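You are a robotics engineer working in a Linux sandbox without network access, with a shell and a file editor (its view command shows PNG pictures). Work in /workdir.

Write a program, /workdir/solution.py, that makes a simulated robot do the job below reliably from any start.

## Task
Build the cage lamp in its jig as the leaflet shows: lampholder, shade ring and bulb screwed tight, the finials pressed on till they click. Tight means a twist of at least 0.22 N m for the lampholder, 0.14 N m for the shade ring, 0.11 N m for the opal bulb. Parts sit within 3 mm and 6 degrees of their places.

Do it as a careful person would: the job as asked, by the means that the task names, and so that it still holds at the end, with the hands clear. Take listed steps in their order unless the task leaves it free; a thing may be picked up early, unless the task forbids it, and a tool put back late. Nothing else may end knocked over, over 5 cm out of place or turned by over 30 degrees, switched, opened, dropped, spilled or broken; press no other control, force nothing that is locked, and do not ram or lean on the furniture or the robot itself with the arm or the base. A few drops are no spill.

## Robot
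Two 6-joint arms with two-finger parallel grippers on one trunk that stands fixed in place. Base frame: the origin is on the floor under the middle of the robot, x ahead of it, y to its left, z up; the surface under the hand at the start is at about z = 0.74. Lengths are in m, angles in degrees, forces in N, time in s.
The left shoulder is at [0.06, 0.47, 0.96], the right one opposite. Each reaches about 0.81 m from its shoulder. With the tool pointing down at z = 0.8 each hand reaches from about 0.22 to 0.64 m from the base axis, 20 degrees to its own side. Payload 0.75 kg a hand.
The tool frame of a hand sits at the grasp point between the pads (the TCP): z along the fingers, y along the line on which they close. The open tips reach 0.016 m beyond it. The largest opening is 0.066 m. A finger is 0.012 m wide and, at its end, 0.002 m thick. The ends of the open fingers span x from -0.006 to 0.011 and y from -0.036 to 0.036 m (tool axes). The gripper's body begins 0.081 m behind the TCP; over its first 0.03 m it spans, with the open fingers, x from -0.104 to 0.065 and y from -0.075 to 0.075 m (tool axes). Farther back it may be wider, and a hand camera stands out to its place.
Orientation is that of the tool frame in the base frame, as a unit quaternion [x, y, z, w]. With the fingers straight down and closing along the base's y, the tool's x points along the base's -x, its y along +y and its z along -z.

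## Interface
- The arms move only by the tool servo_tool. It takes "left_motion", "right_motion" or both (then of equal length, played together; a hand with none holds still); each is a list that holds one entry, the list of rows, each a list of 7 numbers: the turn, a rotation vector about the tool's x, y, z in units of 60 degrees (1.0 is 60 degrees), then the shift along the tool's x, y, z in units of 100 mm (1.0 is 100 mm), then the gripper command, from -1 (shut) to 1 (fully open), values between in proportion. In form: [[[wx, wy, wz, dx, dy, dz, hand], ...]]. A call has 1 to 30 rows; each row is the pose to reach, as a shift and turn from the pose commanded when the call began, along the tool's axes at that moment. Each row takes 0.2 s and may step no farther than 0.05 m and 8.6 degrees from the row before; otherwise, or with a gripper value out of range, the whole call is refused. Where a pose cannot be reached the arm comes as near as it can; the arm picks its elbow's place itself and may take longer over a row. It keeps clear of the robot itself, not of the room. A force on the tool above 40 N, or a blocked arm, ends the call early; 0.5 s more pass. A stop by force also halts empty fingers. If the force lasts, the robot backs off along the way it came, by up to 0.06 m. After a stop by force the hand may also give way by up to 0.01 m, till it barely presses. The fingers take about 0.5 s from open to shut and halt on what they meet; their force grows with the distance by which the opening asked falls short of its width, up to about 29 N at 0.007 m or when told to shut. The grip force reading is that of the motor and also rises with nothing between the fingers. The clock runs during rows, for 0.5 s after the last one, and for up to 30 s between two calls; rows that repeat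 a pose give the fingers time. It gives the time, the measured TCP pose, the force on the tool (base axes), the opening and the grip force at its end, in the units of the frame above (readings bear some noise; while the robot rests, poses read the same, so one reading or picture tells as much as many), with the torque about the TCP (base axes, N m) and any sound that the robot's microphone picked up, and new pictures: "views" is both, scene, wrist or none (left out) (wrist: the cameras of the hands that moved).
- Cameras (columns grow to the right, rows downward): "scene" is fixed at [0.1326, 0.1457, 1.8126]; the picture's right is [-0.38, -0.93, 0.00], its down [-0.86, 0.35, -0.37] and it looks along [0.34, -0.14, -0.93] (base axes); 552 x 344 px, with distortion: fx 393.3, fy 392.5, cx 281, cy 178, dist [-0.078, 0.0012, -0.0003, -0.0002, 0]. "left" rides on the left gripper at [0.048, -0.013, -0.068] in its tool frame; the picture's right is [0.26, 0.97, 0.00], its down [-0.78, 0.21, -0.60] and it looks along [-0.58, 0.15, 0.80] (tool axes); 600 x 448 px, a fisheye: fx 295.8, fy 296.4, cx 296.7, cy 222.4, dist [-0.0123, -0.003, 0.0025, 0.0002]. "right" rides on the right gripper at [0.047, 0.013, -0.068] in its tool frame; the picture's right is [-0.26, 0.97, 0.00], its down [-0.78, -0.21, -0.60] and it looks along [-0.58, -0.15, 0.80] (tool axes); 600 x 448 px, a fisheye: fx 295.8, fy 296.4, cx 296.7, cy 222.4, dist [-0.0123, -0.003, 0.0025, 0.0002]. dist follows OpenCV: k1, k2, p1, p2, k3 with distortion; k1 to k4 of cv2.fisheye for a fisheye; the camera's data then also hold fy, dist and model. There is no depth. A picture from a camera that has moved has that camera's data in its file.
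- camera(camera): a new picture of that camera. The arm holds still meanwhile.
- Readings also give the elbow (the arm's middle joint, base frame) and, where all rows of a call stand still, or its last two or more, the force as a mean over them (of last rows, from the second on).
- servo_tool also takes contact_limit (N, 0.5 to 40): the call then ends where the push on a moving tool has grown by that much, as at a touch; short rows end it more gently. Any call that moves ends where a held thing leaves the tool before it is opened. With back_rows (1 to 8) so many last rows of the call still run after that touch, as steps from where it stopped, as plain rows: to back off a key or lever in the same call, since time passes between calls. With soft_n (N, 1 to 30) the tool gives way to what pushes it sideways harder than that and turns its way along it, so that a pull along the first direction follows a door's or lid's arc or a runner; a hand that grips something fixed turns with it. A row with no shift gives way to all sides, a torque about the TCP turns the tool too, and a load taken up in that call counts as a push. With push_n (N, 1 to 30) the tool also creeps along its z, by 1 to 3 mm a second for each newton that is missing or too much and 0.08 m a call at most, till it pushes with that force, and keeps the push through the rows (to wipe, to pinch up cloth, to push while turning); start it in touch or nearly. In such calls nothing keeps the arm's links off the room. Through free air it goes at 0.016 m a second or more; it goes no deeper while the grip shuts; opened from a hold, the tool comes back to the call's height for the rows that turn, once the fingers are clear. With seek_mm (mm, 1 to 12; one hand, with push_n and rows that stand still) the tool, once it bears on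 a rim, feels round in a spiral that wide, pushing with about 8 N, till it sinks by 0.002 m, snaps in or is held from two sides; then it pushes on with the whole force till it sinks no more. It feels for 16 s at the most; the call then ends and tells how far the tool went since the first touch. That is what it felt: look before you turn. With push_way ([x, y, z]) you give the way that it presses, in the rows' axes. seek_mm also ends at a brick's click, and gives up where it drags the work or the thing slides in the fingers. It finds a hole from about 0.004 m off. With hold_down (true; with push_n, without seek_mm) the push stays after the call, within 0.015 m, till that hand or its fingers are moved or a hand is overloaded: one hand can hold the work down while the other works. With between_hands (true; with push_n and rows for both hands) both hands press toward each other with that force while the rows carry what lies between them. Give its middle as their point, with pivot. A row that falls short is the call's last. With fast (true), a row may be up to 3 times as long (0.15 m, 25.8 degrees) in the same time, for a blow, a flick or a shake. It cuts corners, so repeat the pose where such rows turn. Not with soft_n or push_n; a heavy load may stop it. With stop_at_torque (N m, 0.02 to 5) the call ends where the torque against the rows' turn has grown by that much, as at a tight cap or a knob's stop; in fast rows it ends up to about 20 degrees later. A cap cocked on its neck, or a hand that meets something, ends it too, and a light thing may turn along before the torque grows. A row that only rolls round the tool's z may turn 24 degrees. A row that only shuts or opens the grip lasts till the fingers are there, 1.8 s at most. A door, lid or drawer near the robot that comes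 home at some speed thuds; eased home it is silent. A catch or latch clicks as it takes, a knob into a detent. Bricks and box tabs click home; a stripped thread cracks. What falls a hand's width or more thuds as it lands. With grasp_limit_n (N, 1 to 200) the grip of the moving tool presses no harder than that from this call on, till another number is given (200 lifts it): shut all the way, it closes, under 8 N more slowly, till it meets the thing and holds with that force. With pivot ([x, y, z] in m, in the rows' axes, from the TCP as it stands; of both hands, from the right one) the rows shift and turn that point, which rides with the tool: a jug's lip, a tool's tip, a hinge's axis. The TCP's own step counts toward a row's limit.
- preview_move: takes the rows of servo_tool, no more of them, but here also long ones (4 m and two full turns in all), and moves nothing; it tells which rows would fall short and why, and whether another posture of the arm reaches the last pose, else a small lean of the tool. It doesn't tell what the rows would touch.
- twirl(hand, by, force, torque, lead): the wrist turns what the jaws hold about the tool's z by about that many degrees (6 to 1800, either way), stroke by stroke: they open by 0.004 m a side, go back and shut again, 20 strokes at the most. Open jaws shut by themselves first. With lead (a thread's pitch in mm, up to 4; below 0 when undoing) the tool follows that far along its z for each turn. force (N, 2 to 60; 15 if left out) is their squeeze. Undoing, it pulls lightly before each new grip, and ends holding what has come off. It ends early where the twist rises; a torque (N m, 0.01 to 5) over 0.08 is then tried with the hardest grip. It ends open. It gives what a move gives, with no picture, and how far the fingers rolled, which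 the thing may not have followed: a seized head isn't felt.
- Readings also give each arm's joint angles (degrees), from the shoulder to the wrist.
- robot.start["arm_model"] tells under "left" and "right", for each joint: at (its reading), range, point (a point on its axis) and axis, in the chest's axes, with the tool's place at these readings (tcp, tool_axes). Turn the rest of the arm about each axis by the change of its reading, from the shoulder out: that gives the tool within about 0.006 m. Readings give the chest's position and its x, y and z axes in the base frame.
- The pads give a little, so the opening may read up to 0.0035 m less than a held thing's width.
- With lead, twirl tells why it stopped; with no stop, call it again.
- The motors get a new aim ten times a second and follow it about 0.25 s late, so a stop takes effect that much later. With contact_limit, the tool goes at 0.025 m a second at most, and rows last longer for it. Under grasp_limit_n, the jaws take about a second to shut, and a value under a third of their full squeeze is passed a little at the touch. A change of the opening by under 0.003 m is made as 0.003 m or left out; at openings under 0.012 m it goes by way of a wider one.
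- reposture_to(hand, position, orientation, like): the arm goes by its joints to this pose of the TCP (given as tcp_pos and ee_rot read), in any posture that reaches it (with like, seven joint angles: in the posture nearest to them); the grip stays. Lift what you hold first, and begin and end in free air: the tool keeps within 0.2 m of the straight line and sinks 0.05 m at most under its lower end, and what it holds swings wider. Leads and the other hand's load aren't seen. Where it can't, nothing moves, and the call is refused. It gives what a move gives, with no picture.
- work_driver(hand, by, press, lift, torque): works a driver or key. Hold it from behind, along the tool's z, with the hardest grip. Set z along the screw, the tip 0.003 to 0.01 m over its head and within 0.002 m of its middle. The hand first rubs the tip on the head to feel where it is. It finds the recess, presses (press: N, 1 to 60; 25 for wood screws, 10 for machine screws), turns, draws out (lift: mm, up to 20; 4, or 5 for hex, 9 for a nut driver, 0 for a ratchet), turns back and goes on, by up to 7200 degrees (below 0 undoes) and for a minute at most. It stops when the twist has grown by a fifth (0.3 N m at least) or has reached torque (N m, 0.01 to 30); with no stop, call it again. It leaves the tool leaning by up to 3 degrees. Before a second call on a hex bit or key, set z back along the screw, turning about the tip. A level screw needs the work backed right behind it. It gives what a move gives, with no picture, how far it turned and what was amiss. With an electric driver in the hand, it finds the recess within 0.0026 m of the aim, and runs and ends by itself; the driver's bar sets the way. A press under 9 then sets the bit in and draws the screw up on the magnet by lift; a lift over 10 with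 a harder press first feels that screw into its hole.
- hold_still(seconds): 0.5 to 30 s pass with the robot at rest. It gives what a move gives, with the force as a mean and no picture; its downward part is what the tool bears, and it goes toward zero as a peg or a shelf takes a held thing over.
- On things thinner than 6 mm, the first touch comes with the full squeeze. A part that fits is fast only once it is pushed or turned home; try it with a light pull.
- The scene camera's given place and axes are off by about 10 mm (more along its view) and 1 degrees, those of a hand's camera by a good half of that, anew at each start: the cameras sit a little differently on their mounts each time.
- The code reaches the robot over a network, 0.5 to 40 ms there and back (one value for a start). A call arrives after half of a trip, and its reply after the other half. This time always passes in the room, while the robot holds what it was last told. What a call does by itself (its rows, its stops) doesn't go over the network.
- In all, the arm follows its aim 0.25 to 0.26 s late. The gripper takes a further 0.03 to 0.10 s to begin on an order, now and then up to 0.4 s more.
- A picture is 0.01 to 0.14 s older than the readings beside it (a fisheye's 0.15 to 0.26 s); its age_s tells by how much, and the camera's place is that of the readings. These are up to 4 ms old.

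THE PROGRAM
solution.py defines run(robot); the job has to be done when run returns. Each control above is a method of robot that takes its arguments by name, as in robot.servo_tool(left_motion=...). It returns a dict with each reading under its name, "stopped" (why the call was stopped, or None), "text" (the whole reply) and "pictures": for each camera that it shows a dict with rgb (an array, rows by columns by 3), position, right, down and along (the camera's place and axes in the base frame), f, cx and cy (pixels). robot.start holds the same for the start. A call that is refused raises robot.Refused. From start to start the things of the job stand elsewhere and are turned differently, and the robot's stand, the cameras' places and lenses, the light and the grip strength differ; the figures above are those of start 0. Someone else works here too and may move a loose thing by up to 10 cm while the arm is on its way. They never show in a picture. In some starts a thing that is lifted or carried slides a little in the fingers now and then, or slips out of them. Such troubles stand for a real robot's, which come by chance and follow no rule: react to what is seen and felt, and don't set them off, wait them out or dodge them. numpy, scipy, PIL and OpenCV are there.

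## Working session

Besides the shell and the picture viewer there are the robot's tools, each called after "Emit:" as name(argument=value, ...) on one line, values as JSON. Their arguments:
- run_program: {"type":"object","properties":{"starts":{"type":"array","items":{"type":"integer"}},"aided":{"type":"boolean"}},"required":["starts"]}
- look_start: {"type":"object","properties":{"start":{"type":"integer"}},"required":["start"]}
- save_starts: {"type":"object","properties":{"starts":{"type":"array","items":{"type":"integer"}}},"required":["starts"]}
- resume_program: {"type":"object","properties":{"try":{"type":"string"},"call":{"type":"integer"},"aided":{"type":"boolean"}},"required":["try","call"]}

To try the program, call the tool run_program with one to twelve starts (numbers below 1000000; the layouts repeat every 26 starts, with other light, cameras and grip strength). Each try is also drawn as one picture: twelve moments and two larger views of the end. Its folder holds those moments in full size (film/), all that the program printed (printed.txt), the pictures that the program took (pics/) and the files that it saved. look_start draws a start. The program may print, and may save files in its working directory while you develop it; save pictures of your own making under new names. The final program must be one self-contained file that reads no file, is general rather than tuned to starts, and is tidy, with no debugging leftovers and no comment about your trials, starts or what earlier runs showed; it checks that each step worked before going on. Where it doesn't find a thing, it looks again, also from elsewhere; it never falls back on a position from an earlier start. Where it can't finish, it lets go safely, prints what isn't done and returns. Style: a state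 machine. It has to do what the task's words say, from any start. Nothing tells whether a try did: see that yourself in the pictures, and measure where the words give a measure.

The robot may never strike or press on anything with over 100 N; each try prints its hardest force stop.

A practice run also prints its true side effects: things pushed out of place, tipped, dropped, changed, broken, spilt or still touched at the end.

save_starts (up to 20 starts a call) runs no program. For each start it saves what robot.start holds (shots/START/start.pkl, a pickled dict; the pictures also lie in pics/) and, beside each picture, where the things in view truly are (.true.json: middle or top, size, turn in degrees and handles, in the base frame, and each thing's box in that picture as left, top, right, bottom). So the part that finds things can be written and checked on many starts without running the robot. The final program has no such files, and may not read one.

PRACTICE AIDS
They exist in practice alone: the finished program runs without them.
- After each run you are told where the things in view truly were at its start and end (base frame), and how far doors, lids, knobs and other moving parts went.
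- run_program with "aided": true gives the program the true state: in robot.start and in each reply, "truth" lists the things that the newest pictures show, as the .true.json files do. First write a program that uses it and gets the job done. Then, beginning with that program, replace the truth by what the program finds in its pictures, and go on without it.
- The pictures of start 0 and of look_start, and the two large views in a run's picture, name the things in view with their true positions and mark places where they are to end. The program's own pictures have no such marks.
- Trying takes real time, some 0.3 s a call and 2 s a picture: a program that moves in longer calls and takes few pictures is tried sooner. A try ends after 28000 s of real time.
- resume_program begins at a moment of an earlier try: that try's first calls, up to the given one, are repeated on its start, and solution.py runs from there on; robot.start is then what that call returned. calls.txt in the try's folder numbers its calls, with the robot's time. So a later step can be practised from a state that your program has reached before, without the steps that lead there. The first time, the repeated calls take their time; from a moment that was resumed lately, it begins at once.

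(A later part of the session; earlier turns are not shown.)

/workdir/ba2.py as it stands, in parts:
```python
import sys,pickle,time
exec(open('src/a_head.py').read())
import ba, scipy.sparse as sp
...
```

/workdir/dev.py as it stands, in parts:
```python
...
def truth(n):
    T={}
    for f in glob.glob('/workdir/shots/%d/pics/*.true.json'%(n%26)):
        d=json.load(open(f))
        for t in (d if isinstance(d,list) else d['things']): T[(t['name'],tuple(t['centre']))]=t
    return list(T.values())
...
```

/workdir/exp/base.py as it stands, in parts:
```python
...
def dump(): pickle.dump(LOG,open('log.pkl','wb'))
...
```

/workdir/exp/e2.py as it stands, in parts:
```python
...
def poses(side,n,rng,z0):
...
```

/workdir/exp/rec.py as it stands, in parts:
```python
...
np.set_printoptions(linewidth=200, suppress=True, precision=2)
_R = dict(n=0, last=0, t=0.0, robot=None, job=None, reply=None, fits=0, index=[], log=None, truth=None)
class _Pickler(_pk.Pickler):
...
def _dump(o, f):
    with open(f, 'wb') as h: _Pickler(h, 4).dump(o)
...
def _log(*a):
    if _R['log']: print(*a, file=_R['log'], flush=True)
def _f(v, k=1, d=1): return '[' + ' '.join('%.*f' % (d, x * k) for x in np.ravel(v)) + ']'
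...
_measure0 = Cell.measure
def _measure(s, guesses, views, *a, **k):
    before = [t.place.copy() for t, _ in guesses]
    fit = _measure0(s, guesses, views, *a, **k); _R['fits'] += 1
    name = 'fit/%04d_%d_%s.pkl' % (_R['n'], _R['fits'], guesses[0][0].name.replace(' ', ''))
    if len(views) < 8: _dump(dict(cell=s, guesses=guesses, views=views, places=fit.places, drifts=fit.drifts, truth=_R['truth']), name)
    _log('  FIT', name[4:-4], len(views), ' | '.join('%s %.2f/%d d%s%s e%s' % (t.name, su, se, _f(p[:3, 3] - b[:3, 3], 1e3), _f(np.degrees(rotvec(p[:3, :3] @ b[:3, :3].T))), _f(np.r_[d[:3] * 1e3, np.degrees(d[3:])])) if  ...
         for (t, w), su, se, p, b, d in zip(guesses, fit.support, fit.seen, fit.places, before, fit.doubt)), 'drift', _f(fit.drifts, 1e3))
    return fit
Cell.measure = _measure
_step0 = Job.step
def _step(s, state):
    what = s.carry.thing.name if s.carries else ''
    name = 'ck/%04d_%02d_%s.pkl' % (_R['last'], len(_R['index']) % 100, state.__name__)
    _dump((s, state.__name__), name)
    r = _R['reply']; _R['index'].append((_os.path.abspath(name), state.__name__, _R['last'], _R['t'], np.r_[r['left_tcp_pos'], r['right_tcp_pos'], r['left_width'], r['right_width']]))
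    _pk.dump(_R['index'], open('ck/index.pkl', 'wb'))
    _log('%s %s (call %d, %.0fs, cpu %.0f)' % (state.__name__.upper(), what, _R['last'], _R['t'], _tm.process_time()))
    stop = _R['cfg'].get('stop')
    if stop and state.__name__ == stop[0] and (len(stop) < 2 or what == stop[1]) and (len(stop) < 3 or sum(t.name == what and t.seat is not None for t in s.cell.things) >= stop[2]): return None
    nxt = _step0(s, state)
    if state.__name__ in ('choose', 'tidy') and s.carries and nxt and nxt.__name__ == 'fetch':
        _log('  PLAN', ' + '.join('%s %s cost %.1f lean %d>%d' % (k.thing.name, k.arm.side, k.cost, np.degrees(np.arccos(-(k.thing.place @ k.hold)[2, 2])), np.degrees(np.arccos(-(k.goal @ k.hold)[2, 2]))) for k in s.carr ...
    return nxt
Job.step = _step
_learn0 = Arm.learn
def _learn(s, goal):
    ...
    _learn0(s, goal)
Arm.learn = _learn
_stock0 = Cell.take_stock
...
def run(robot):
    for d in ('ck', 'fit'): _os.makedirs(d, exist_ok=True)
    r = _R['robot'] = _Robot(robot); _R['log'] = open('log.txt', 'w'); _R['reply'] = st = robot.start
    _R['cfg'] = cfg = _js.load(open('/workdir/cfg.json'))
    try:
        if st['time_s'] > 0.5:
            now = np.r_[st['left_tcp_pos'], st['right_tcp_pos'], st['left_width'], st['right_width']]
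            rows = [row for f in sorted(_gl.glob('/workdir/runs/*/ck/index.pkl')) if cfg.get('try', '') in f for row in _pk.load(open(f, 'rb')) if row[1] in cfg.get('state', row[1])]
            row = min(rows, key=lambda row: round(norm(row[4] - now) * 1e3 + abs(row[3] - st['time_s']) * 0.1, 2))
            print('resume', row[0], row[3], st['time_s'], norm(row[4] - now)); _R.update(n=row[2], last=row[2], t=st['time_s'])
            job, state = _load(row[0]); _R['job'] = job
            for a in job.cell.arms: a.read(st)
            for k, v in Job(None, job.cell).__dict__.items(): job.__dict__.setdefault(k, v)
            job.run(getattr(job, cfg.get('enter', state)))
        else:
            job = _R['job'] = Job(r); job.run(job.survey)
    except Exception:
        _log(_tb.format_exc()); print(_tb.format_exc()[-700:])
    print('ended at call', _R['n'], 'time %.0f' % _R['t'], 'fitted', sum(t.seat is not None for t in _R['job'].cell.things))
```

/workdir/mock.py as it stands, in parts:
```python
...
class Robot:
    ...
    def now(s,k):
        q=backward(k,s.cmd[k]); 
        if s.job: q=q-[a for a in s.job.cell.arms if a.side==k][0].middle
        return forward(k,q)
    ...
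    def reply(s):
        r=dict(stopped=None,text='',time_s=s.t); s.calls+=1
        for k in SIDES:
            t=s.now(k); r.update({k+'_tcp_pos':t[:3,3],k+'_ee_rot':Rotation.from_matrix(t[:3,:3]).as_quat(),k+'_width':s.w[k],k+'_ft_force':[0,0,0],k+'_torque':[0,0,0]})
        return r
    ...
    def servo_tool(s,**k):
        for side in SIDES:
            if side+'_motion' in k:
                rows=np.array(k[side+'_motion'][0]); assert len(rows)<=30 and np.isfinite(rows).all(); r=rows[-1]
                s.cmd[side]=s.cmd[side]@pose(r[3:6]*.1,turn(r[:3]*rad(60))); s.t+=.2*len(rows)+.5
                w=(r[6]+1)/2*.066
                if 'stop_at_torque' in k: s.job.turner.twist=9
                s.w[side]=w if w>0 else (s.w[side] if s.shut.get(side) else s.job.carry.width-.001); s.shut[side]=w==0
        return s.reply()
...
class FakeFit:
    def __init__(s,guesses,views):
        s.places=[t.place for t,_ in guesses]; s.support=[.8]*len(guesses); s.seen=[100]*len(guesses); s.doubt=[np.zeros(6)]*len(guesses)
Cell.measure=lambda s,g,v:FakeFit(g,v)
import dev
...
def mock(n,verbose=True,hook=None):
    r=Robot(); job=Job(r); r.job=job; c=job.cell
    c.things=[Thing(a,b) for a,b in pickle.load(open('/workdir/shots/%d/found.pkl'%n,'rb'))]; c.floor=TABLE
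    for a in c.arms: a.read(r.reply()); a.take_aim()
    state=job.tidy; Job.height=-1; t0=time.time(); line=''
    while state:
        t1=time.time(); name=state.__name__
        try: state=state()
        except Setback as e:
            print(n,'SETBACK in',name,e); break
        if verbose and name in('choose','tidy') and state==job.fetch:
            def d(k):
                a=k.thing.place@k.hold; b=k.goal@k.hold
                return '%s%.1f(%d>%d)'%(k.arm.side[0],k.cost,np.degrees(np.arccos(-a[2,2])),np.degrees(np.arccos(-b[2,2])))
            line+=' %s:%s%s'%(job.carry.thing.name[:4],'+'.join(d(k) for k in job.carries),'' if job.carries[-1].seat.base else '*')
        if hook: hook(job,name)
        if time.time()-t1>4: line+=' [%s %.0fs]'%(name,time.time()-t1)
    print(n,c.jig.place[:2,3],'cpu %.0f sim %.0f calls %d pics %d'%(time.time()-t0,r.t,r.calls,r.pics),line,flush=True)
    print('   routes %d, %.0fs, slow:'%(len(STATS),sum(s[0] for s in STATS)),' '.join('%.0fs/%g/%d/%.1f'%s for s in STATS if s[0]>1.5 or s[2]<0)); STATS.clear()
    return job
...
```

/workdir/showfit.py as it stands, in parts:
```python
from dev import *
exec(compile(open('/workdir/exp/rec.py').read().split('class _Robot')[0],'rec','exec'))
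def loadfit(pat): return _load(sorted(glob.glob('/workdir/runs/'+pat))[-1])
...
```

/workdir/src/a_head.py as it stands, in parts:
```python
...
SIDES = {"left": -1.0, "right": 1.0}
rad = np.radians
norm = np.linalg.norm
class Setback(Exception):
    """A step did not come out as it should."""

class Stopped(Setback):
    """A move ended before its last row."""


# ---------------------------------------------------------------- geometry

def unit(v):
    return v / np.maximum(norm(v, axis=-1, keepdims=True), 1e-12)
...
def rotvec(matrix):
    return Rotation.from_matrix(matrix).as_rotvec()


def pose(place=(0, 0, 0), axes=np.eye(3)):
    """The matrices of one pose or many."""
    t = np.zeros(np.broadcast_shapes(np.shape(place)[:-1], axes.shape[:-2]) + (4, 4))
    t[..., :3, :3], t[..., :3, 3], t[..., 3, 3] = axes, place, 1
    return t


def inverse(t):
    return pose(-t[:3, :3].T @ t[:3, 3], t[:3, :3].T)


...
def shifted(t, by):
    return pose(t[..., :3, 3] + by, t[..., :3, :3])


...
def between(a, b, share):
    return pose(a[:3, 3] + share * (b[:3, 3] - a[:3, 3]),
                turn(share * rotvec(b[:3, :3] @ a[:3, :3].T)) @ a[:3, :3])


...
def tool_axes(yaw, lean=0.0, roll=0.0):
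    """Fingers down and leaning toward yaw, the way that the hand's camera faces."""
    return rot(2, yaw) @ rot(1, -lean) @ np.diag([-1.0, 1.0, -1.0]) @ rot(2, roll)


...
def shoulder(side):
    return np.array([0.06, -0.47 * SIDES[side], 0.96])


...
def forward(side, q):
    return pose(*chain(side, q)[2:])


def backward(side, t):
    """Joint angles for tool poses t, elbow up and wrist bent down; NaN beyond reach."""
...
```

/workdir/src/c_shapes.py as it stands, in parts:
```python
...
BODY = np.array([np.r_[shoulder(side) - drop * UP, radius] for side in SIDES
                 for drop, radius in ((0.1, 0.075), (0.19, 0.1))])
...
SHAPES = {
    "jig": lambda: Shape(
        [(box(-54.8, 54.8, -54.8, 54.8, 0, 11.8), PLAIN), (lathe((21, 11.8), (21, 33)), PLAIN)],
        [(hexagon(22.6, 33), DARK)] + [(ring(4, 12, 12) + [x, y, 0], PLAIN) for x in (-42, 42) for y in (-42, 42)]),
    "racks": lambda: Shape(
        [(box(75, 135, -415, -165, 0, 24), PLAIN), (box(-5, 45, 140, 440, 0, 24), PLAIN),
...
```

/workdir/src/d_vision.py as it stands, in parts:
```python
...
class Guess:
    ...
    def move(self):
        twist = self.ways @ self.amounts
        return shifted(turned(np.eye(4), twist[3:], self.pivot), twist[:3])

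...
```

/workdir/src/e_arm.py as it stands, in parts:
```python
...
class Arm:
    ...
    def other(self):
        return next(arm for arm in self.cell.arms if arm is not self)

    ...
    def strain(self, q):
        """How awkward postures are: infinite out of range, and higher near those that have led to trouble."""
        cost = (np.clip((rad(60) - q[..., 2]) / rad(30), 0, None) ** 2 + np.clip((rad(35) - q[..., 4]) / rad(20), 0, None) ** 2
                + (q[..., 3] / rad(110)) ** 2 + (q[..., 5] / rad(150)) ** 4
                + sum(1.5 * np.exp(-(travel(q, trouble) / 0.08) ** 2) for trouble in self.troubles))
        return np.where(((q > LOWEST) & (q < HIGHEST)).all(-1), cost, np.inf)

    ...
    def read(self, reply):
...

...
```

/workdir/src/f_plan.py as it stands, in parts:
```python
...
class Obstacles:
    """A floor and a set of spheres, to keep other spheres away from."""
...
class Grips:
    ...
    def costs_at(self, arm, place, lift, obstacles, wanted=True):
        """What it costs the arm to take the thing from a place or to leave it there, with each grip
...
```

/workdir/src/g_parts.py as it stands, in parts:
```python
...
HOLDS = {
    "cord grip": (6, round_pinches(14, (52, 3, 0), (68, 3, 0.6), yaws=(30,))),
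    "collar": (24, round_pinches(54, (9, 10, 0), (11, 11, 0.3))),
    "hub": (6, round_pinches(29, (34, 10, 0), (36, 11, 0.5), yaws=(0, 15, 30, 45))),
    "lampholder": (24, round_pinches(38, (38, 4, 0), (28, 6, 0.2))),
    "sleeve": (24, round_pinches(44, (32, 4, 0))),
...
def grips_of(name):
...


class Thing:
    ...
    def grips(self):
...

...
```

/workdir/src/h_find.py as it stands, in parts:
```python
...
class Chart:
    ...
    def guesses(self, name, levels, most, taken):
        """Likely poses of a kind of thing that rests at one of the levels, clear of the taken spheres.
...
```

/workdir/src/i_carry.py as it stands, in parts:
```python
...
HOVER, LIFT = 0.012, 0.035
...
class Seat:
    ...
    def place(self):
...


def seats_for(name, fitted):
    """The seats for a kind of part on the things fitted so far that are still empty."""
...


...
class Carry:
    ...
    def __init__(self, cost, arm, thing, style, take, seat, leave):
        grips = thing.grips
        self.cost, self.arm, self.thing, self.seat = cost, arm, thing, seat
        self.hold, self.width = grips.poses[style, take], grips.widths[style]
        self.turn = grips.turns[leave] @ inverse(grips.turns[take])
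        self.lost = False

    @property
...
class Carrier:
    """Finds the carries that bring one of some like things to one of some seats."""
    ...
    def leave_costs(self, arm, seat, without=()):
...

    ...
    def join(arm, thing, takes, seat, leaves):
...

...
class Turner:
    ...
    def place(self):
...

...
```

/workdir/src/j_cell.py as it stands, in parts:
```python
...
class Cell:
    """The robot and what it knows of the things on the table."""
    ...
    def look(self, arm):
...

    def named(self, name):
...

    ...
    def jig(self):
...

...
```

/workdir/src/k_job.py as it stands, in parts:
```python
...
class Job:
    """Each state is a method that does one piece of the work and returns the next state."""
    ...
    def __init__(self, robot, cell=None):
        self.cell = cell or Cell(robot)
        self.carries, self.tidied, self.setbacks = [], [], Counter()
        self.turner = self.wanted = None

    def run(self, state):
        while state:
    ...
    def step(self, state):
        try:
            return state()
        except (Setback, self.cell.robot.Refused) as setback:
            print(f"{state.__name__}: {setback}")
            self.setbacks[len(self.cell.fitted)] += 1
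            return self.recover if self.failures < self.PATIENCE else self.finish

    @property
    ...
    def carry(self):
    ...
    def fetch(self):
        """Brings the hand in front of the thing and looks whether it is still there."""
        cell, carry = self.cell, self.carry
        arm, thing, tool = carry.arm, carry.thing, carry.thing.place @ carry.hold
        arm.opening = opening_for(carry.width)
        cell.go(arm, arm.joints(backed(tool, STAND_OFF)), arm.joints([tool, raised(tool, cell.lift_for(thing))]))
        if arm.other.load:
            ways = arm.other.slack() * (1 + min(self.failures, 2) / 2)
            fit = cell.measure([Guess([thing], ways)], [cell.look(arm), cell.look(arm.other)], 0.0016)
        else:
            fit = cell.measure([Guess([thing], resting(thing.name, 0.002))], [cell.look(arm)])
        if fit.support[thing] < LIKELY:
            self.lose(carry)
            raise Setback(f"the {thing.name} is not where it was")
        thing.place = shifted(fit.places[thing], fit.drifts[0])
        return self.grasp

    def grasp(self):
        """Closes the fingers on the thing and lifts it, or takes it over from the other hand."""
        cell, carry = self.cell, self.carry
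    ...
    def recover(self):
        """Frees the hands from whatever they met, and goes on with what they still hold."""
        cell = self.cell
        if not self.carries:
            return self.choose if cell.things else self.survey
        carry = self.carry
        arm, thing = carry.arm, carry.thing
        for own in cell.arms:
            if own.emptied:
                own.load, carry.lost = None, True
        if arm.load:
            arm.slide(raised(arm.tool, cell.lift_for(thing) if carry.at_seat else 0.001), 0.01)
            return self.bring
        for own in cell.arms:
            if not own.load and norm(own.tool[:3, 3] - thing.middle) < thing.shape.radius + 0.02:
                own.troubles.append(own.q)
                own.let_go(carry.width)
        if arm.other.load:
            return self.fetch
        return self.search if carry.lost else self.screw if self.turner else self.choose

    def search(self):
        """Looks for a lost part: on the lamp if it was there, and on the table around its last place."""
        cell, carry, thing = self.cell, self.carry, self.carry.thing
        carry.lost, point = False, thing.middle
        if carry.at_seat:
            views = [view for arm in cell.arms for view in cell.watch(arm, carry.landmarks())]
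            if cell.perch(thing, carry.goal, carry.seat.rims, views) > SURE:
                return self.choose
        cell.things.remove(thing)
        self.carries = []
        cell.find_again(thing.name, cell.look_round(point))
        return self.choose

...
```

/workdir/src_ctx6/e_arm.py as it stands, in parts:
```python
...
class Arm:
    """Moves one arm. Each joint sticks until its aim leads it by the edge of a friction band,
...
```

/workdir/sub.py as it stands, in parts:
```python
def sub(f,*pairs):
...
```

```bash
cd /workdir; python - <<'P'
from sub import sub
sub('src/a_head.py','''class Stopped(Setback):
    """A move ended before its last row."""
''','''class Stopped(Setback):
    """A move ended before its last row."""


class Lost(Setback):
    """A part is not where it was thought to be."""
''')
sub('src/i_carry.py','''        self.lost = False
''','')
sub('src/k_job.py',
'''        self.turner = self.wanted = None
''','''        self.turner = self.wanted = None
        self.lost = False
''',
'''            self.setbacks[len(self.cell.fitted)] += 1
''','''            self.setbacks[len(self.cell.fitted)] += 1
            self.lost = isinstance(setback, Lost)
''',
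'''            self.lose(carry)
            raise Setback(f"the {thing.name} is not where it was")''','''            raise Lost(f"the {thing.name} is not where it was")''',
'''            self.lose(carry)
            raise Setback(f"the fingers missed''','''            raise Lost(f"the fingers missed''',
'''                self.lose(carry)
                raise Setback(f"the {thing.name} does not get tight")''','''                raise Lost(f"the {thing.name} does not get tight")''',
'''        self.lose(carry)
        raise Setback(f"the {thing.name} is not on its seat")

    def lose(self, carry):
        """Notes that a thing is not where it was thought to be, unless the other hand has it."""
        carry.lost = not carry.arm.other.load
''','''        raise Lost(f"the {thing.name} is not on its seat")
''',
'own.load, carry.lost = None, True','own.load, self.lost = None, True',
'self.search if carry.lost else','self.search if self.lost else',
'carry.lost, point = False, thing.middle','point = thing.middle')
sub('exp/rec.py',
'''def _measure(s, guesses, views, *a, **k):
    before = [t.place.copy() for t, _ in guesses]
    fit = _measure0(s, guesses, views, *a, **k); _R['fits'] += 1
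    name = 'fit/%04d_%d_%s.pkl' % (_R['n'], _R['fits'], guesses[0][0].name.replace(' ', ''))
    if len(views) < 8: _dump(dict(cell=s, guesses=guesses, views=views, places=fit.places, drifts=fit.drifts, truth=_R['truth']), name)
    _log('  FIT', name[4:-4], len(views), ' | '.join('%s %.2f/%d d%s%s e%s' % (t.name, su, se, _f(p[:3, 3] - b[:3, 3], 1e3), _f(np.degrees(rotvec(p[:3, :3] @ b[:3, :3].T))), _f(np.r_[d[:3] * 1e3, np.degrees(d[3:])])) if np.any(w) else '%s %.2f' % (t.name, su)
         for (t, w), su, se, p, b, d in zip(guesses, fit.support, fit.seen, fit.places, before, fit.doubt)), 'drift', _f(fit.drifts, 1e3))
''','''def _measure(s, guesses, views, *a, **k):
    fit = _measure0(s, guesses, views, *a, **k); _R['fits'] += 1
    name = 'fit/%04d_%d_%s.pkl' % (_R['n'], _R['fits'], guesses[0].things[0].name.replace(' ', ''))
    if len(views) < 8: _dump(dict(cell=s, guesses=[(t, g.ways) for g in guesses for t in g.things], groups=guesses, views=views, places=[fit.places[t] for g in guesses for t in g.things], drifts=fit.drifts, truth=_R['truth']), name)
    _log('  FIT', name[4:-4], len(views), ' | '.join(' '.join('%s %.2f/%d' % (t.name, fit.support[t], fit.seen[t]) for t in g.things) + (' d%s%s' % (_f(fit.places[g.things[0]][:3, 3] - g.things[0].place[:3, 3], 1e3), _f(np.degrees(rotvec(g.move[:3, :3])))) if g.ways.size else '')
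         for g in guesses), 'drift', _f(fit.drifts, 1e3))
''',
'''    return r
Cell.call = _call''','''    job = _R['job']
    if job.carries and job.carry.thing.name in _R['cfg'].get('extra', ()) and _R['state'] in ('insert', 'press') and name == 'servo_tool':
        arms = [job.carry.arm.other] + [job.carry.arm] * (job.carry.thing.name == 'hoop')
        _dump(dict(cell=s, carry=job.carry, views=[s.look(a) for a in arms]), 'fit/%04d_x.pkl' % _R['last'])
    return r
Cell.call = _call''',
'''    _log('%s %s (call %d, %.0fs, cpu %.0f)' % (state.__name__.upper(), what, _R['last'], _R['t'], _tm.process_time()))
''','''    _log('%s %s (call %d, %.0fs, cpu %.0f) wall %s' % (state.__name__.upper(), what, _R['last'], _R['t'], _tm.process_time(), _os.popen('date +%T').read().strip())); _R['state'] = state.__name__
    if _R['cfg'].get('skip') and state.__name__ == 'choose' and len(s.cell.fitted) == 4:
        for n in _SKIPPED:
            for t in s.cell.named(n): t.name = 'x' + n
            seat = seats_for(n, s.cell.fitted)[0]; t = Thing(n, seat.place); t.seat = seat; s.cell.things.append(t)
    if state.__name__ == 'tidy' and _R['cfg'].get('probe') and not _os.path.exists('/workdir/probe.pkl'): _probe(s.cell)
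''',
'''_step0 = Job.step
''','''_SKIPPED = ('lampholder', 'sleeve', 'shade ring', 'bulb')
for _n in _SKIPPED: SHAPES['x' + _n] = SHAPES[_n]
def _probe(cell):
    open('/workdir/probe.pkl', 'w').close(); out = []; chance = np.random.default_rng(0)
    while len(out) < 260:
        arm = cell.arms[len(out) % 2]; g = SIDES[arm.side]
        a = pose([.40, -g * chance.uniform(-.2, .3), chance.choice([.76, .8, .9, 1.0, 1.1, 1.2])], tool_axes(chance.uniform(-np.pi, np.pi), chance.uniform(-.7, .9)))
        b = shifted(a, [-.36, 0, 0]); q = backward(arm.side, np.array([between(a, b, x) for x in np.linspace(0, 1, 6)]))
        if not np.isfinite(arm.strain(q)).all() or np.ptp(q, axis=0).max() > 1.5: continue
        o = inverse(forward(arm.side, arm.aim))
        rows = [np.r_[rotvec((o @ t)[:3, :3]) / rad(60), (o @ t)[:3, 3] / .1, 1].tolist() for t in [between(a, b, x) for x in np.linspace(0, 1, 25)]]
        try: text = cell.robot.r.preview_move(**{arm.side + '_motion': [rows]})['text']
        except Exception as e: text = repr(e)
        out.append((arm.side, a, b, text))
    _pk.dump(out, open('/workdir/probe.pkl', 'wb'))
_step0 = Job.step
''',
'''_learn0 = Arm.learn''','''_learn0 = Arm.arrive''','Arm.learn = _learn','Arm.arrive = _learn',
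'''    try:
        if st['time_s'] > 0.5:''','''    if cfg.get('skip'): globals()['STEM'] = ('cord grip', 'hub')
    try:
        if st['time_s'] > 0.5:''',
"_R = dict(n=0,","_R = dict(state='', n=0,")
sub('mock.py',
'''        s.places=[t.place for t,_ in guesses]; s.support=[.8]*len(guesses); s.seen=[100]*len(guesses); s.doubt=[np.zeros(6)]*len(guesses)
Cell.measure=lambda s,g,v:FakeFit(g,v)''','''        s.places={t:t.place for g in guesses for t in g.things}; s.support={t:.8 for t in s.places}; s.drifts=np.zeros((len(views),3))
Cell.measure=lambda s,g,v,*a:FakeFit(g,v)''',
'''        if s.job: q=q-[a for a in s.job.cell.arms if a.side==k][0].middle''','''        if s.job: a=[a for a in s.job.cell.arms if a.side==k][0]; q=2*q-a.led(q)''',
"if 'stop_at_torque' in k: s.job.turner.twist=9","if 'stop_at_torque' in k: s.job.turner.twist=9; s.job.turner.turns=4",
"text='',","text='click',",
"state=job.tidy; Job.height=-1;","state=job.tidy;")
P
export OMP_NUM_THREADS=1; (python exp/t_find.py 0 2 > v/f0.txt 2>&1 & python exp/t_find.py 1 2 > v/f1.txt 2>&1; wait); cat v/f0.txt v/f1.txt | cut -c1-520
```

```text
0 12s 23 jig 0.84 0.29 0.29 0.28 0.24 | leaflet 0.75 0.49 | rib 0.85 0.87 0.87 0.82 0.81 0.87 | cord grip 0.65 | bulb 0.21 | hub 0.93 | hoop 0.73 0.21 | collar 0.90 0.17 | shade ring 0.92 0.25 | sleeve 0.78 0.40L 0.23L 0.18 | bulb 0.81L 0.24L | lampholder 0.88 0.34L 0.13L 0.06 | finial 0.82 0.81 0.76 0.74 0.81L 0.76L 0.64 0.70L 0.58 0.65L 0.65L 0.59L 0.41 0.38 0.36 0.39L 0.34L 0.34L
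    16 16 cord(-0,-0,0) coll(0,0,0) hub(-0,-0,0) slee(-0,-0,-0) rib(-1,1,-1) rib(-1,1,-1) rib(-1,0,-1) rib(-1,0,-1) rib(-1,-0,-1) rib(-0,-0,-1) hoop(1,0,1) lamp(0,-0,0) shad(0,0,-0) bulb(-0,-2,-0) fini(0,-0,0) fini(-0,1,0)
3 11s 23 jig 0.75 0.38 0.28 0.26 0.20 | leaflet 0.73 0.50 | rib 0.85 0.85 0.85 0.85 0.83 0.79 | cord grip 0.53 | bulb 0.15 | hub 0.81 | hoop 0.64 0.18 | collar 0.92 0.29 | shade ring 0.81 0.32 | sleeve 0.66 0.44L 0.15 0.12L | bulb 0.74L 0.11L | lampholder 0.83 0.36L 0.33L 0.11 | finial 0.81 0.76 0.74 0.71 0.67 0.78L 0.75L 0.72L 0.58 0.66L 0.65L 0.57L 0.35L 0.31L 0.26 0.17 0.06L 0.02
    16 16 cord(-0,-0,0) coll(0,0,0) hub(-1,0,0) slee(-0,-0,-0) rib(-0,1,-1) rib(-0,1,-1) rib(-0,0,-1) rib(-0,1,-1) rib(-0,1,-1) rib(-0,1,-1) hoop(-0,0,1) lamp(0,-1,0) shad(1,-0,-0) bulb(0,-2,0) fini(-0,0,0) fini(-1,1,0)
7 11s 23 jig 0.80 0.23 0.23 0.22 0.20 | leaflet 0.75 0.73 | rib 0.86 0.85 0.86 0.86 0.87 0.85 | cord grip 0.64 | bulb 0.16 | hub 0.90 | hoop 0.72 0.15 | collar 0.94 0.23 | shade ring 0.88 0.17 | sleeve 0.83 0.64L 0.13 0.13L | bulb 0.78L 0.41L | lampholder 0.84 0.36L 0.29 0.26L | finial 0.75 0.74 0.73 0.69 0.66 0.61 0.71L 0.70L 0.70L 0.69L 0.66L 0.66L 0.55 0.33 0.32L 0.31L 0.30L 0.21
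    16 16 cord(-0,-0,0) coll(-1,-1,0) hub(0,0,0) slee(-1,-1,-0) rib(-2,2,-0) rib(-2,1,-0) rib(-1,1,-0) rib(-1,1,-1) rib(-1,1,-1) rib(-1,0,-1) hoop(0,-0,1) lamp(-0,-1,0) shad(1,-1,-0) bulb(2,-1,0) fini(-0,1,0) fini(2,3,0)
9 11s 23 jig 0.79 0.41 0.34 0.26 0.23 | leaflet 0.71 0.47 | rib 0.87 0.85 0.85 0.86 0.86 0.84 | cord grip 0.65 | bulb 0.22 | hub 0.87 | hoop 0.71 0.19 | collar 0.95 0.33 | shade ring 0.88 0.28 | sleeve 0.83 0.65L 0.19L 0.12 | bulb 0.77L 0.17L | lampholder 0.89L 0.38 0.22 0.18L | finial 0.80 0.80 0.79 0.76 0.76 0.67 0.76L 0.73L 0.73L 0.72L 0.67L 0.65L 0.25 0.21 0.21L 0.17 0.20L 0.20L
    16 16 cord(-0,-1,0) coll(-1,-0,0) hub(0,0,0) slee(-0,1,-0) rib(-1,0,-1) rib(-1,0,-1) rib(-1,0,-1) rib(-1,-0,-1) rib(-0,0,-1) rib(-1,-0,-1) hoop(1,-1,0) lamp(0,-0,0) shad(1,-1,-0) bulb(3,-1,-1) fini(-0,-0,0) fini(0,0,0)
16 10s 23 jig 0.78 0.32 0.28 0.25 0.24 | leaflet 0.75 0.16 | rib 0.82 0.81 0.79 0.79 0.84 0.85 | cord grip 0.58 | bulb 0.15 | hub 0.84 | hoop 0.67 0.21 | collar 0.86 0.16 | shade ring 0.86 0.15 | sleeve 0.64 0.40L 0.26L 0.15 | bulb 0.74L 0.30L | lampholder 0.84L 0.34 0.28 0.06L | finial 0.77 0.74 0.71 0.66 0.66 0.63 0.74L 0.73L 0.68L 0.65L 0.65L 0.64L 0.21 0.25L 0.17L 0.13 0.03 0.03L
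    16 16 cord(-0,0,0) coll(-0,-0,0) hub(0,-0,0) slee(-1,-1,-0) rib(-1,1,-1) rib(-1,1,-1) rib(-1,1,-1) rib(-1,1,-1) rib(-1,1,-1) rib(-1,1,-1) hoop(-0,0,1) lamp(0,-0,0) shad(0,-0,-0) bulb(0,1,0) fini(-0,1,0) fini(1,1,0)
21 10s 23 jig 0.80 0.31 0.27 0.26 0.20 | leaflet 0.75 0.73 | rib 0.83 0.84 0.83 0.83 0.83 0.84 | cord grip 0.68 | bulb 0.25 | hub 0.89 | hoop 0.72 0.25 | collar 0.94 0.08 | shade ring 0.90 0.15 | sleeve 0.78 0.50L 0.24 0.26L | bulb 0.78L 0.22L | lampholder 0.81 0.37L 0.26 0.24L | finial 0.81 0.75 0.73 0.70 0.70 0.66 0.74L 0.72L 0.72L 0.69L 0.69L 0.67L 0.31L 0.24 0.15 0.15L 0.04L 0.03
    16 16 cord(-0,-0,0) coll(-0,0,0) hub(0,0,0) slee(-0,0,-0) rib(-1,1,-1) rib(-1,0,-1) rib(-1,0,-1) rib(-1,0,-1) rib(-1,0,-1) rib(-1,0,-1) hoop(0,-1,1) lamp(0,-1,0) shad(1,-1,-0) bulb(2,-1,-0) fini(-0,0,0) fini(0,1,0)
2 11s 23 jig 0.81 0.27 0.26 0.25 0.24 | leaflet 0.78 0.77 | rib 0.88 0.86 0.84 0.81 0.83 0.87 | cord grip 0.57 | bulb 0.23 | hub 0.84 | hoop 0.68 | collar 0.90 0.29 | shade ring 0.85 0.26 | sleeve 0.73 0.40L 0.18L 0.11 | bulb 0.78L 0.27L | lampholder 0.88 0.33L 0.21 0.15L | finial 0.82 0.80 0.74 0.74 0.72 0.63 0.72L 0.71L 0.70L 0.69L 0.68L 0.66L 0.49 0.44 0.44L 0.34L 0.03L 0.03
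    16 16 cord(-0,-0,0) coll(0,-0,0) hub(-0,0,0) slee(0,0,-0) rib(-1,0,-1) rib(-1,-0,-1) rib(-1,-0,-1) rib(-1,-0,-0) rib(-1,-0,-1) rib(-1,0,-1) hoop(1,1,-0) lamp(-0,0,0) shad(0,0,-0) bulb(-1,-0,0) fini(-0,-1,0) fini(0,0,0)
4 11s 23 jig 0.74 0.26 0.24 0.21 0.21 | leaflet 0.72 0.49 | rib 0.85 0.86 0.87 0.87 0.83 0.81 | cord grip 0.70 | bulb 0.18 | hub 0.86 | hoop 0.69 0.29 | collar 0.91 0.10 | shade ring 0.83 0.12 | sleeve 0.74 0.45L 0.29 0.32L | bulb 0.78L 0.17L | lampholder 0.68 0.42L 0.41L 0.28 | finial 0.83 0.82 0.79 0.75 0.74 0.73 0.74L 0.73L 0.73L 0.71L 0.70L 0.68L 0.38L 0.28 0.26 0.28L 0.21 0.19L
    16 16 cord(-1,0,0) coll(1,-0,0) hub(-0,-0,0) slee(-0,0,-0) rib(-0,-0,-1) rib(-1,0,-1) rib(-0,-0,-1) rib(-0,-0,-1) rib(-1,-0,-1) rib(-0,-0,-1) hoop(0,0,1) lamp(-1,-0,0) shad(0,1,-0) bulb(1,0,-0) fini(0,0,0) fini(0,-0,0)
8 10s 23 jig 0.83 0.33 0.30 0.29 0.27 | leaflet 0.82 0.52 | rib 0.82 0.79 0.80 0.86 0.85 0.85 | cord grip 0.55 | bulb 0.19 | hub 0.89 | hoop 0.74 0.19 | collar 0.84 0.14 | shade ring 0.91 0.28 | sleeve 0.72 0.36L 0.14 0.11L | bulb 0.85L 0.26L | lampholder 0.87 0.34L 0.34L 0.27 | finial 0.80 0.74 0.67 0.64 0.74L 0.62 0.68L 0.58 0.65L 0.63L 0.61L 0.57L 0.51L 0.45L 0.37 0.26 0.21 0.18L
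    16 16 cord(-0,-0,0) coll(0,0,0) hub(0,-0,0) slee(0,0,-0) rib(0,-0,-1) rib(-0,-0,-1) rib(-0,-0,-1) rib(0,-0,-1) rib(-0,-0,-1) rib(-0,-0,-1) hoop(-1,1,1) lamp(0,0,0) shad(-0,-0,-0) bulb(-1,-2,-1) fini(-0,0,0) fini(0,0,0)
10 11s 23 jig 0.83 0.30 0.28 0.25 0.22 | leaflet 0.77 0.50 | rib 0.82 0.85 0.84 0.75 0.75 0.79 | cord grip 0.60 | bulb 0.21 | hub 0.90 | hoop 0.63 | collar 0.80 0.19 | shade ring 0.77 0.22 | sleeve 0.73 0.58L 0.16 0.17L | bulb 0.80L 0.22L | lampholder 0.86 0.32L 0.32L 0.19 | finial 0.80 0.78 0.73 0.70 0.70 0.70 0.73L 0.73L 0.72L 0.68L 0.65L 0.65L 0.33L 0.21 0.15 0.09L 0.02L 0.01
    16 16 cord(-0,-0,0) coll(-0,-0,0) hub(0,0,0) slee(-0,0,-0) rib(1,1,-1) rib(0,1,-0) rib(0,1,-1) rib(0,1,-1) rib(0,1,-1) rib(-0,0,-1) hoop(-1,0,0) lamp(0,0,0) shad(-0,-0,-0) bulb(1,2,-0) fini(0,1,0) fini(-0,-1,0)
19 10s 23 jig 0.79 0.35 0.28 0.27 0.23 | leaflet 0.70 0.25 | rib 0.86 0.85 0.85 0.82 0.81 0.82 | cord grip 0.63 | bulb 0.66 | hub 0.92 | hoop 0.75 0.14 | collar 0.92 0.13 | shade ring 0.92 0.16 | sleeve 0.72 0.36L 0.21L 0.13 | lampholder 0.83 0.42L 0.25 0.23L | finial 0.83 0.83 0.78 0.77 0.70 0.68 0.80L 0.77L 0.76L 0.72L 0.72L 0.63L 0.62L 0.51 0.50 0.55L 0.29 0.31L
    16 16 cord(-1,0,0) coll(0,-0,0) hub(0,0,0) slee(-0,0,-0) rib(-1,-1,-1) rib(-1,-1,-1) rib(-1,-1,-1) rib(-1,-0,-1) rib(-1,-0,-2) rib(-1,-0,-1) hoop(0,1,0) lamp(-0,0,0) shad(0,0,-0) bulb(-0,1,1) fini(1,-1,0) fini(-0,-0,0)
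23 11s 23 jig 0.79 0.27 0.26 0.24 0.23 | leaflet 0.84 0.56 | rib 0.85 0.87 0.86 0.88 0.83 0.88 | cord grip 0.65 | bulb 0.22 | hub 0.89 | hoop 0.71 0.14 | collar 0.94 0.15 | shade ring 0.91 0.14 | sleeve 0.77 0.53L 0.20L 0.15 | bulb 0.83L 0.24L | lampholder 0.91L 0.33 0.24L 0.12 | finial 0.87 0.80 0.77 0.77 0.69 0.68 0.79L 0.78L 0.78L 0.74L 0.69L 0.64L 0.51 0.48L 0.23 0.22 0.25L 0.24L
    16 16 cord(-0,0,0) coll(0,-0,0) hub(-0,0,0) slee(-0,0,-0) rib(-0,0,-1) rib(-0,0,-1) rib(-0,0,-1) rib(-0,0,-1) rib(-1,0,-1) rib(-0,0,-1) hoop(-0,0,1) lamp(0,0,0) shad(0,-0,-0) bulb(-2,-1,-0) fini(0,-0,0) fini(-0,0,0)
```

```bash
cd /workdir; export OMP_NUM_THREADS=1; (timeout 560 python mock.py 0 3 7 9 16 21 > v/m0.txt 2>&1 & timeout 560 python mock.py 2 4 8 10 19 23 > v/m1.txt 2>&1; wait); cat v/m0.txt v/m1.txt | cut -c1-900
```

```text
The lamp is built.
0 [ 0.47 -0.04] cpu 49 sim 832 calls 305 pics 101  fini:l1.0(12>12)* cord:r0.3(11>12) coll:r0.4(12>12) hub:r1.8(36>36) lamp:r0.2(23>23) slee:r0.8(23>23) shad:r0.7(23>23) bulb:r1.5(31>48) rib:l1.6(45>25)+r1.6(52>51) rib:l1.2(57>34)+r1.2(14>12) rib:l1.1(52>51) rib:l3.1(55>56) rib:l1.2(52>51) rib:l2.2(21>47)+r2.2(62>59) hoop:r0.4(12>12) [fetch 7s] fini:r1.1(36>36) fini:r0.6(12>12) fini:l1.9(36>36) fini:l1.1(23>23) fini:l1.3(36>36) fini:l4.3(48>48)
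   routes 85, 24s, slow: 4s/0.022/3/1.3 3s/0.022/-1/0.0 3s/0.022/-1/0.0 3s/0.022/-1/0.0 2s/0.022/3/1.7
The lamp is built.
3 [ 0.43 -0.1 ] cpu 57 sim 821 calls 307 pics 104  cord:r0.4(23>23) coll:r0.5(23>23) hub:r0.0(0>0) lamp:r0.0(0>0) slee:r0.6(0>0) shad:r0.1(0>0) bulb:r2.5(7>72) rib:l1.1(52>51) rib:l1.5(73>37)+r1.5(21>23) [fetch 8s] rib:l1.2(57>34)+r1.2(2>0) rib:l1.6(73>37)+r1.6(21>23) rib:l1.1(57>34)+r1.1(2>0) rib:l1.3(57>34)+r1.3(2>0) hoop:r0.1(0>0) fini:r0.5(12>12) fini:r0.9(36>36) fini:r1.2(36>36) fini:r1.8(36>36) fini:l3.0(48>48) fini:l1.0(36>36)
   routes 89, 32s, slow: 3s/0.022/3/1.3 3s/0.022/-1/0.0 4s/0.022/-1/0.0 1s/0.022/-1/0.0 1s/0.022/-1/0.0 2s/0.022/3/1.8 2s/0.022/-1/0.0 2s/0.022/-1/0.0 2s/0.022/3/1.6
7 SETBACK in choose no way was found to carry the rib
7 [ 0.52 -0.15] cpu 11 sim 264 calls 111 pics 29  cord:r0.5(23>24) coll:r0.4(12>12) hub:r1.1(36>36) lamp:r0.0(12>12) slee:r0.8(12>12) shad:r0.4(12>12) bulb:r2.7(7>84)
   routes 25, 3s, slow: 
9 SETBACK in choose no way was found to carry the collar
9 [ 0.52 -0.15] cpu 3 sim 28 calls 16 pics 5  cord:r0.5(12>12)
   routes 3, 0s, slow: 
The lamp is built.
16 [ 0.42 -0.05] cpu 64 sim 865 calls 316 pics 103  fini:l0.4(0>0)* cord:r0.3(10>12) coll:r0.2(0>0) hub:r0.0(12>12) lamp:r2.5(17>72) slee:r1.0(36>36) shad:r0.2(12>12) bulb:r3.3(16>72) rib:l2.6(14>12) rib:l2.5(14>12) rib:l1.1(57>34)+r1.1(2>0) rib:l1.4(63>50)+r1.4(54>56) [bring 4s] rib:l1.3(57>34)+r1.3(2>0) rib:l2.3(73>37)+r2.3(21>23) [fetch 13s] hoop:r0.1(0>0) fini:r0.6(23>23) fini:r0.3(0>0) fini:r0.9(36>36) fini:l1.1(36>36) fini:l0.7(23>23) fini:l1.1(36>36)
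   routes 89, 34s, slow: 4s/0.022/3/1.3 2s/0.022/3/1.5 3s/0.022/-1/0.0 3s/0.022/-1/0.0 4s/0.008/-1/0.0 3s/0.002/3/1.2
21 SETBACK in choose no way was found to carry the hub
21 [0.53 0.  ] cpu 3 sim 68 calls 30 pics 10  cord:r2.3(35>36) coll:r0.9(36>36)
   routes 7, 1s, slow: 
The lamp is built.
2 [ 0.42 -0.1 ] cpu 54 sim 868 calls 332 pics 107  slee:r0.0(12>12)* fini:r0.6(0>0)* fini:r1.1(23>23)* cord:r0.3(11>12) coll:r0.3(12>12) hub:r0.0(0>0) lamp:r0.0(0>0) slee:r0.6(0>0) shad:r0.1(0>0) bulb:r0.7(43>36) rib:l1.1(52>51) rib:l1.3(73>37)+r1.3(21>23) [fetch 6s] rib:l1.1(57>34)+r1.1(2>0) rib:l1.5(73>37)+r1.5(21>23) rib:l1.1(57>34)+r1.1(2>0) rib:l1.3(73>38)+r1.3(9>12) hoop:r2.0(12>12) fini:r0.2(0>0) fini:r0.5(12>12) fini:r0.2(0>0) fini:r0.6(23>23) fini:l3.6(48>48) fini:l1.6(36>36)
   routes 90, 24s, slow: 3s/0.022/-1/0.0 3s/0.022/-1/0.0 2s/0.022/3/2.1 2s/0.022/3/1.2
The lamp is built.
4 [ 0.52 -0.1 ] cpu 42 sim 848 calls 322 pics 106  fini:l1.0(23>23)* cord:r0.5(23>23) coll:r1.0(12>12) hub:r0.1(12>12) lamp:r0.1(23>23) slee:r0.8(23>23) shad:r0.8(23>23) bulb:r2.1(17>72) rib:l3.7(73>28)+r3.7(45>48) rib:l1.6(45>25)+r1.6(52>51) rib:l1.9(62>62) rib:l1.2(45>42)+r1.2(14>12) rib:l1.8(45>36)+r1.8(26>23) rib:l1.2(45>36)+r1.2(38>36) hoop:r0.3(12>12) fini:r1.1(36>36) fini:r0.7(12>12) fini:r0.9(36>36) fini:r1.3(36>36) fini:l3.1(48>48) fini:l0.4(0>0)* fini:r1.8(36>36)
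   routes 89, 19s, slow: 3s/0.022/3/1.2 2s/0.022/3/1.9 2s/0.022/3/2.0 2s/0.022/-1/0.0 2s/0.022/-1/0.0
The lamp is built.
8 [0.42 0.04] cpu 63 sim 851 calls 298 pics 98  cord:r0.8(24>23) coll:l1.4(12>12) hub:l0.8(23>23) lamp:r1.0(36>36) slee:r0.8(23>23) shad:r1.4(36>36) bulb:r1.4(34>48) rib:l3.3(33>36) rib:l4.4(45>48) rib:l1.4(52>51) rib:l1.6(62>74)+r1.6(55>56) [fetch 6s] rib:l1.0(52>51) [bring 5s] rib:l1.7(21>39)+r1.7(62>59) hoop:r1.4(23>23) fini:l0.7(23>23) fini:r1.1(36>36) fini:r1.0(23>23) fini:l0.7(0>0) fini:r1.3(36>36) [bring 6s] fini:l2.0(36>36) [fetch 6s]
   routes 90, 34s, slow: 3s/0.022/-1/0.0 3s/0.022/-1/0.0 3s/0.022/-1/0.0 2s/0.008/3/1.2 3s/0.022/-1/0.0 2s/0.022/3/1.5 3s/0.022/-1/0.0 3s/0.022/-1/0.0
The lamp is built.
10 [ 0.37 -0.1 ] cpu 62 sim 802 calls 301 pics 102  cord:r0.0(12>12) coll:r0.2(0>0) hub:r0.0(12>12) lamp:r0.0(0>0) slee:r0.6(0>0) shad:r0.1(0>0) bulb:r3.6(21>96) rib:l1.1(52>51) rib:l1.4(73>37)+r1.4(21>23) [fetch 9s] rib:l2.6(26>23) rib:l1.3(57>34)+r1.3(2>0) [bring 5s] rib:l1.1(57>34)+r1.1(2>0) rib:l1.4(73>38)+r1.4(9>12) hoop:r0.1(0>0) fini:r0.5(12>12) fini:r0.6(23>23) fini:r0.6(12>12) fini:r0.6(23>23) fini:r0.9(36>36) fini:l1.8(36>36)
   routes 87, 31s, slow: 3s/0.022/-1/0.0 3s/0.022/-1/0.0 3s/0.008/2/1.2 1s/0.022/-1/0.0 2s/0.022/-1/0.0 2s/0.008/3/1.6 2s/0.022/2/1.6 2s/0.022/2/1.4 2s/0.022/-1/0.0
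19 SETBACK in bring no path was found for the left arm
19 [ 0.52 -0.  ] cpu 52 sim 818 calls 311 pics 100  cord:r2.8(24>23) coll:r0.7(23>23) hub:r1.0(36>35) lamp:r1.2(36>35) slee:l1.1(36>35) shad:r2.2(36>35) bulb:r1.7(47>48) rib:l3.1(55>56) rib:l1.8(45>25)+r1.8(52>51) rib:l2.2(64>65) rib:l1.8(45>36)+r1.8(38>35) rib:l2.9(45>30)+r2.9(52>51) rib:l2.2(45>36)+r2.2(38>35) hoop:r3.2(36>35) fini:l0.4(0>0)* fini:r3.1(48>48) fini:l0.4(0>0)* fini:r1.0(23>23) fini:l0.7(23>23) fini:l1.5(36>35) fini:l1.4(36>35) fini:l3.2(36>36)*
   routes 89, 26s, slow: 2s/0.022/3/1.7 3s/0.022/-1/0.0 3s/0.022/-1/0.0 3s/0.008/-1/0.0 4s/0.002/-1/0.0
The lamp is built.
23 [ 0.47 -0.1 ] cpu 45 sim 891 calls 333 pics 110  fini:r1.1(12>12)* cord:r0.1(0>0) coll:r0.3(12>12) hub:r0.1(11>12) lamp:r2.0(18>72) slee:r1.0(23>23) shad:r0.2(12>12) bulb:r3.1(7>58)+l3.1(113>48) rib:l1.4(45>36)+r1.4(26>23) rib:l2.1(73>37)+r2.1(21>23) rib:l1.0(57>34)+r1.0(2>0) rib:l1.6(62>47)+r1.6(54>56) rib:l1.1(57>34)+r1.1(2>0) rib:l2.1(73>37)+r2.1(21>23) hoop:r0.3(8>0) fini:r0.5(12>12) fini:r0.3(0>0) fini:r0.5(12>12) fini:r0.7(23>23) fini:l0.4(0>0)* fini:r1.2(36>36) fini:l1.2(36>36)
   routes 91, 21s, slow: 2s/0.022/3/1.5 2s/0.022/3/1.3 2s/0.022/-1/0.0
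```

```bash
cd /workdir; export OMP_NUM_THREADS=1; cat > t.py <<'P'
from mock import *
for n in (9,21,7):
    job=mock(n); c=job.cell; name=job.wanted
    loose=[t for t in c.named(name) if not t.seat]; seat=seats_for(name,c.fitted)[0]
    K=Carrier(c,loose)
    print(name,[t.middle for t in loose][:1],'jig',c.jig.middle)
    print({(a.side,i):round(float(K.takes[a,t].min()),1) for a in c.arms for i,t in enumerate(loose)})
    for a in c.arms:
        L=K.leave_costs(a,seat,loose*(len(loose)==1)); print(a.side,'leave',L.min(), np.isfinite(L).sum())
        print('  reach only',K.grips.costs_at(a,loose[0].place,LIFT,Obstacles(BODY)).min(),K.grips.costs_at(a,seat.place,seat.entry+HOVER,Obstacles(BODY)).min())
    print([(t.name,np.round(t.middle-c.jig.middle,3)) for t in c.things if norm(t.middle-loose[0].middle)<.15])
P
python t.py 2>&1 | cut -c1-600
```

```text
9 SETBACK in choose no way was found to carry the collar
9 [ 0.52 -0.15] cpu 4 sim 28 calls 16 pics 5  cord:r0.5(12>12)
   routes 3, 0s, slow: 
collar [array([ 0.63, -0.05,  0.75])] jig [ 0.52 -0.15  0.76]
{('left', 0): inf, ('right', 0): inf}
left leave inf 0
  reach only inf inf
right leave 0.01763306741578357 269
  reach only 1.817230184235754 0.00015114800282803014
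[('jig', array([0., 0., 0.])), ('racks', array([-0.01,  0.01, -0.  ])), ('rib', array([0.05, 0.17, 0.09])), ('collar', array([ 0.11,  0.1 , -0.01])), ('finial', array([-0.02,  0.1 , -0.01]))]
21 SETBACK in choose no way was found to carry the hub
21 [0.53 0.  ] cpu 4 sim 68 calls 30 pics 10  cord:r2.3(35>36) coll:r0.9(36>36)
   routes 7, 1s, slow: 
hub [array([ 0.65, -0.04,  0.76])] jig [0.53 0.   0.76]
{('left', 0): inf, ('right', 0): inf}
left leave 0.17934206877588854 47
  reach only inf 0.026555664275846408
right leave 0.17744698981164655 48
  reach only inf 0.02466058531160443
[('jig', array([0., 0., 0.])), ('cord grip', array([0.  , 0.  , 0.04])), ('hub', array([ 0.13, -0.04,  0.  ])), ('collar', array([0.  , 0.  , 0.03]))]
7 SETBACK in choose no way was found to carry the rib
7 [ 0.52 -0.15] cpu 10 sim 264 calls 111 pics 29  cord:r0.5(23>24) coll:r0.4(12>12) hub:r1.1(36>36) lamp:r0.0(12>12) slee:r0.8(12>12) shad:r0.4(12>12) bulb:r2.7(7>84)
   routes 25, 2s, slow: 
rib [array([0.57, 0.02, 0.85])] jig [ 0.52 -0.15  0.76]
{('left', 0): 0.9, ('left', 1): 0.8, ('left', 2): 0.9, ('left', 3): 1.1, ('left', 4): 1.3, ('left', 5): 0.8, ('right', 0): inf, ('right', 1): inf, ('right', 2): inf, ('right', 3): inf, ('right', 4): inf, ('right', 5): inf}
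left leave inf 0
  reach only 0.3144752578292549 2.632381326692263
right leave inf 0
  reach only 0.5383306315387811 0.08899134260050698
[('rib', array([0.05, 0.17, 0.09])), ('rib', array([0.05, 0.22, 0.09])), ('rib', array([0.05, 0.27, 0.09]))]
```

```bash
cd /workdir; export OMP_NUM_THREADS=1; cat > t.py <<'P'
from mock import *
for name in HOLDS:
    G=grips_of(name); lean=np.degrees(np.arctan2(G.poses[:,0,2,0],-G.poses[:,0,2,2]))
    print(name,len(lean),{float(c):(int(lean[G.costs==c].min()),int(lean[G.costs==c].max()),int((G.costs==c).sum())) for c in np.unique(G.costs)})
# true distances of all loose things per layout
for n in range(26):
    T=truth(n); out=''
    for t in T:
        D=min(norm(np.array(t['centre'][:2])-shoulder(s)[:2]) for s in SIDES)
        if D>.66: out+=' %s%s %.3f'%(t['name'],np.array(t['centre'][:2]),D)
    print(n,out)
P
python t.py 2>&1 | cut -c1-600
```

```text
cord grip 57 {0.0: (-180, 168, 30), 0.6: (-180, 168, 27)}
collar 60 {0.0: (-180, 168, 30), 0.3: (-180, 168, 30)}
hub 60 {0.0: (-12, 12, 12), 0.5: (-72, 59, 48)}
lampholder 60 {0.0: (-180, 168, 30), 0.2: (-180, 168, 30)}
sleeve 30 {0.0: (-180, 168, 30)}
shade ring 60 {0.0: (-180, 168, 30), 0.5: (-180, 168, 30)}
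bulb 46 {0.0: (-119, 156, 24), 1.0: (-180, 168, 22)}
rib 263 {0.2: (-156, 156, 61), 0.3: (-144, 168, 60), 0.5: (-132, 144, 73), 0.6: (-180, 168, 69)}
hoop 96 {0.0: (-180, 168, 32), 0.25: (-180, 180, 64)}
finial 60 {0.0: (-180, 168, 30), 0.5: (-180, 168, 30)}
0  slotted hub[ 0.59 -0.03] 0.693
1  slotted hub[0.63 0.09] 0.685
2 
3 
4 
5 
6  slotted hub[ 0.67 -0.05] 0.741
7  slotted hub[ 0.68 -0.15] 0.698 cage rib[0.57 0.01] 0.686 brass finial[0.74 0.27] 0.706
8  opal bulb[ 0.59 -0.01] 0.702
9  lamp collar[ 0.63 -0.05] 0.707 cage rib[0.57 0.01] 0.686
10 
11 
12  lamp collar[0.54 0.  ] 0.668
13 
14 
15  cage rib[0.57 0.01] 0.686 brass finial[0.76 0.28] 0.723
16 
17 
18 
19 
20 
21  slotted hub[ 0.65 -0.04] 0.729
22 
23 
24 
25 
```

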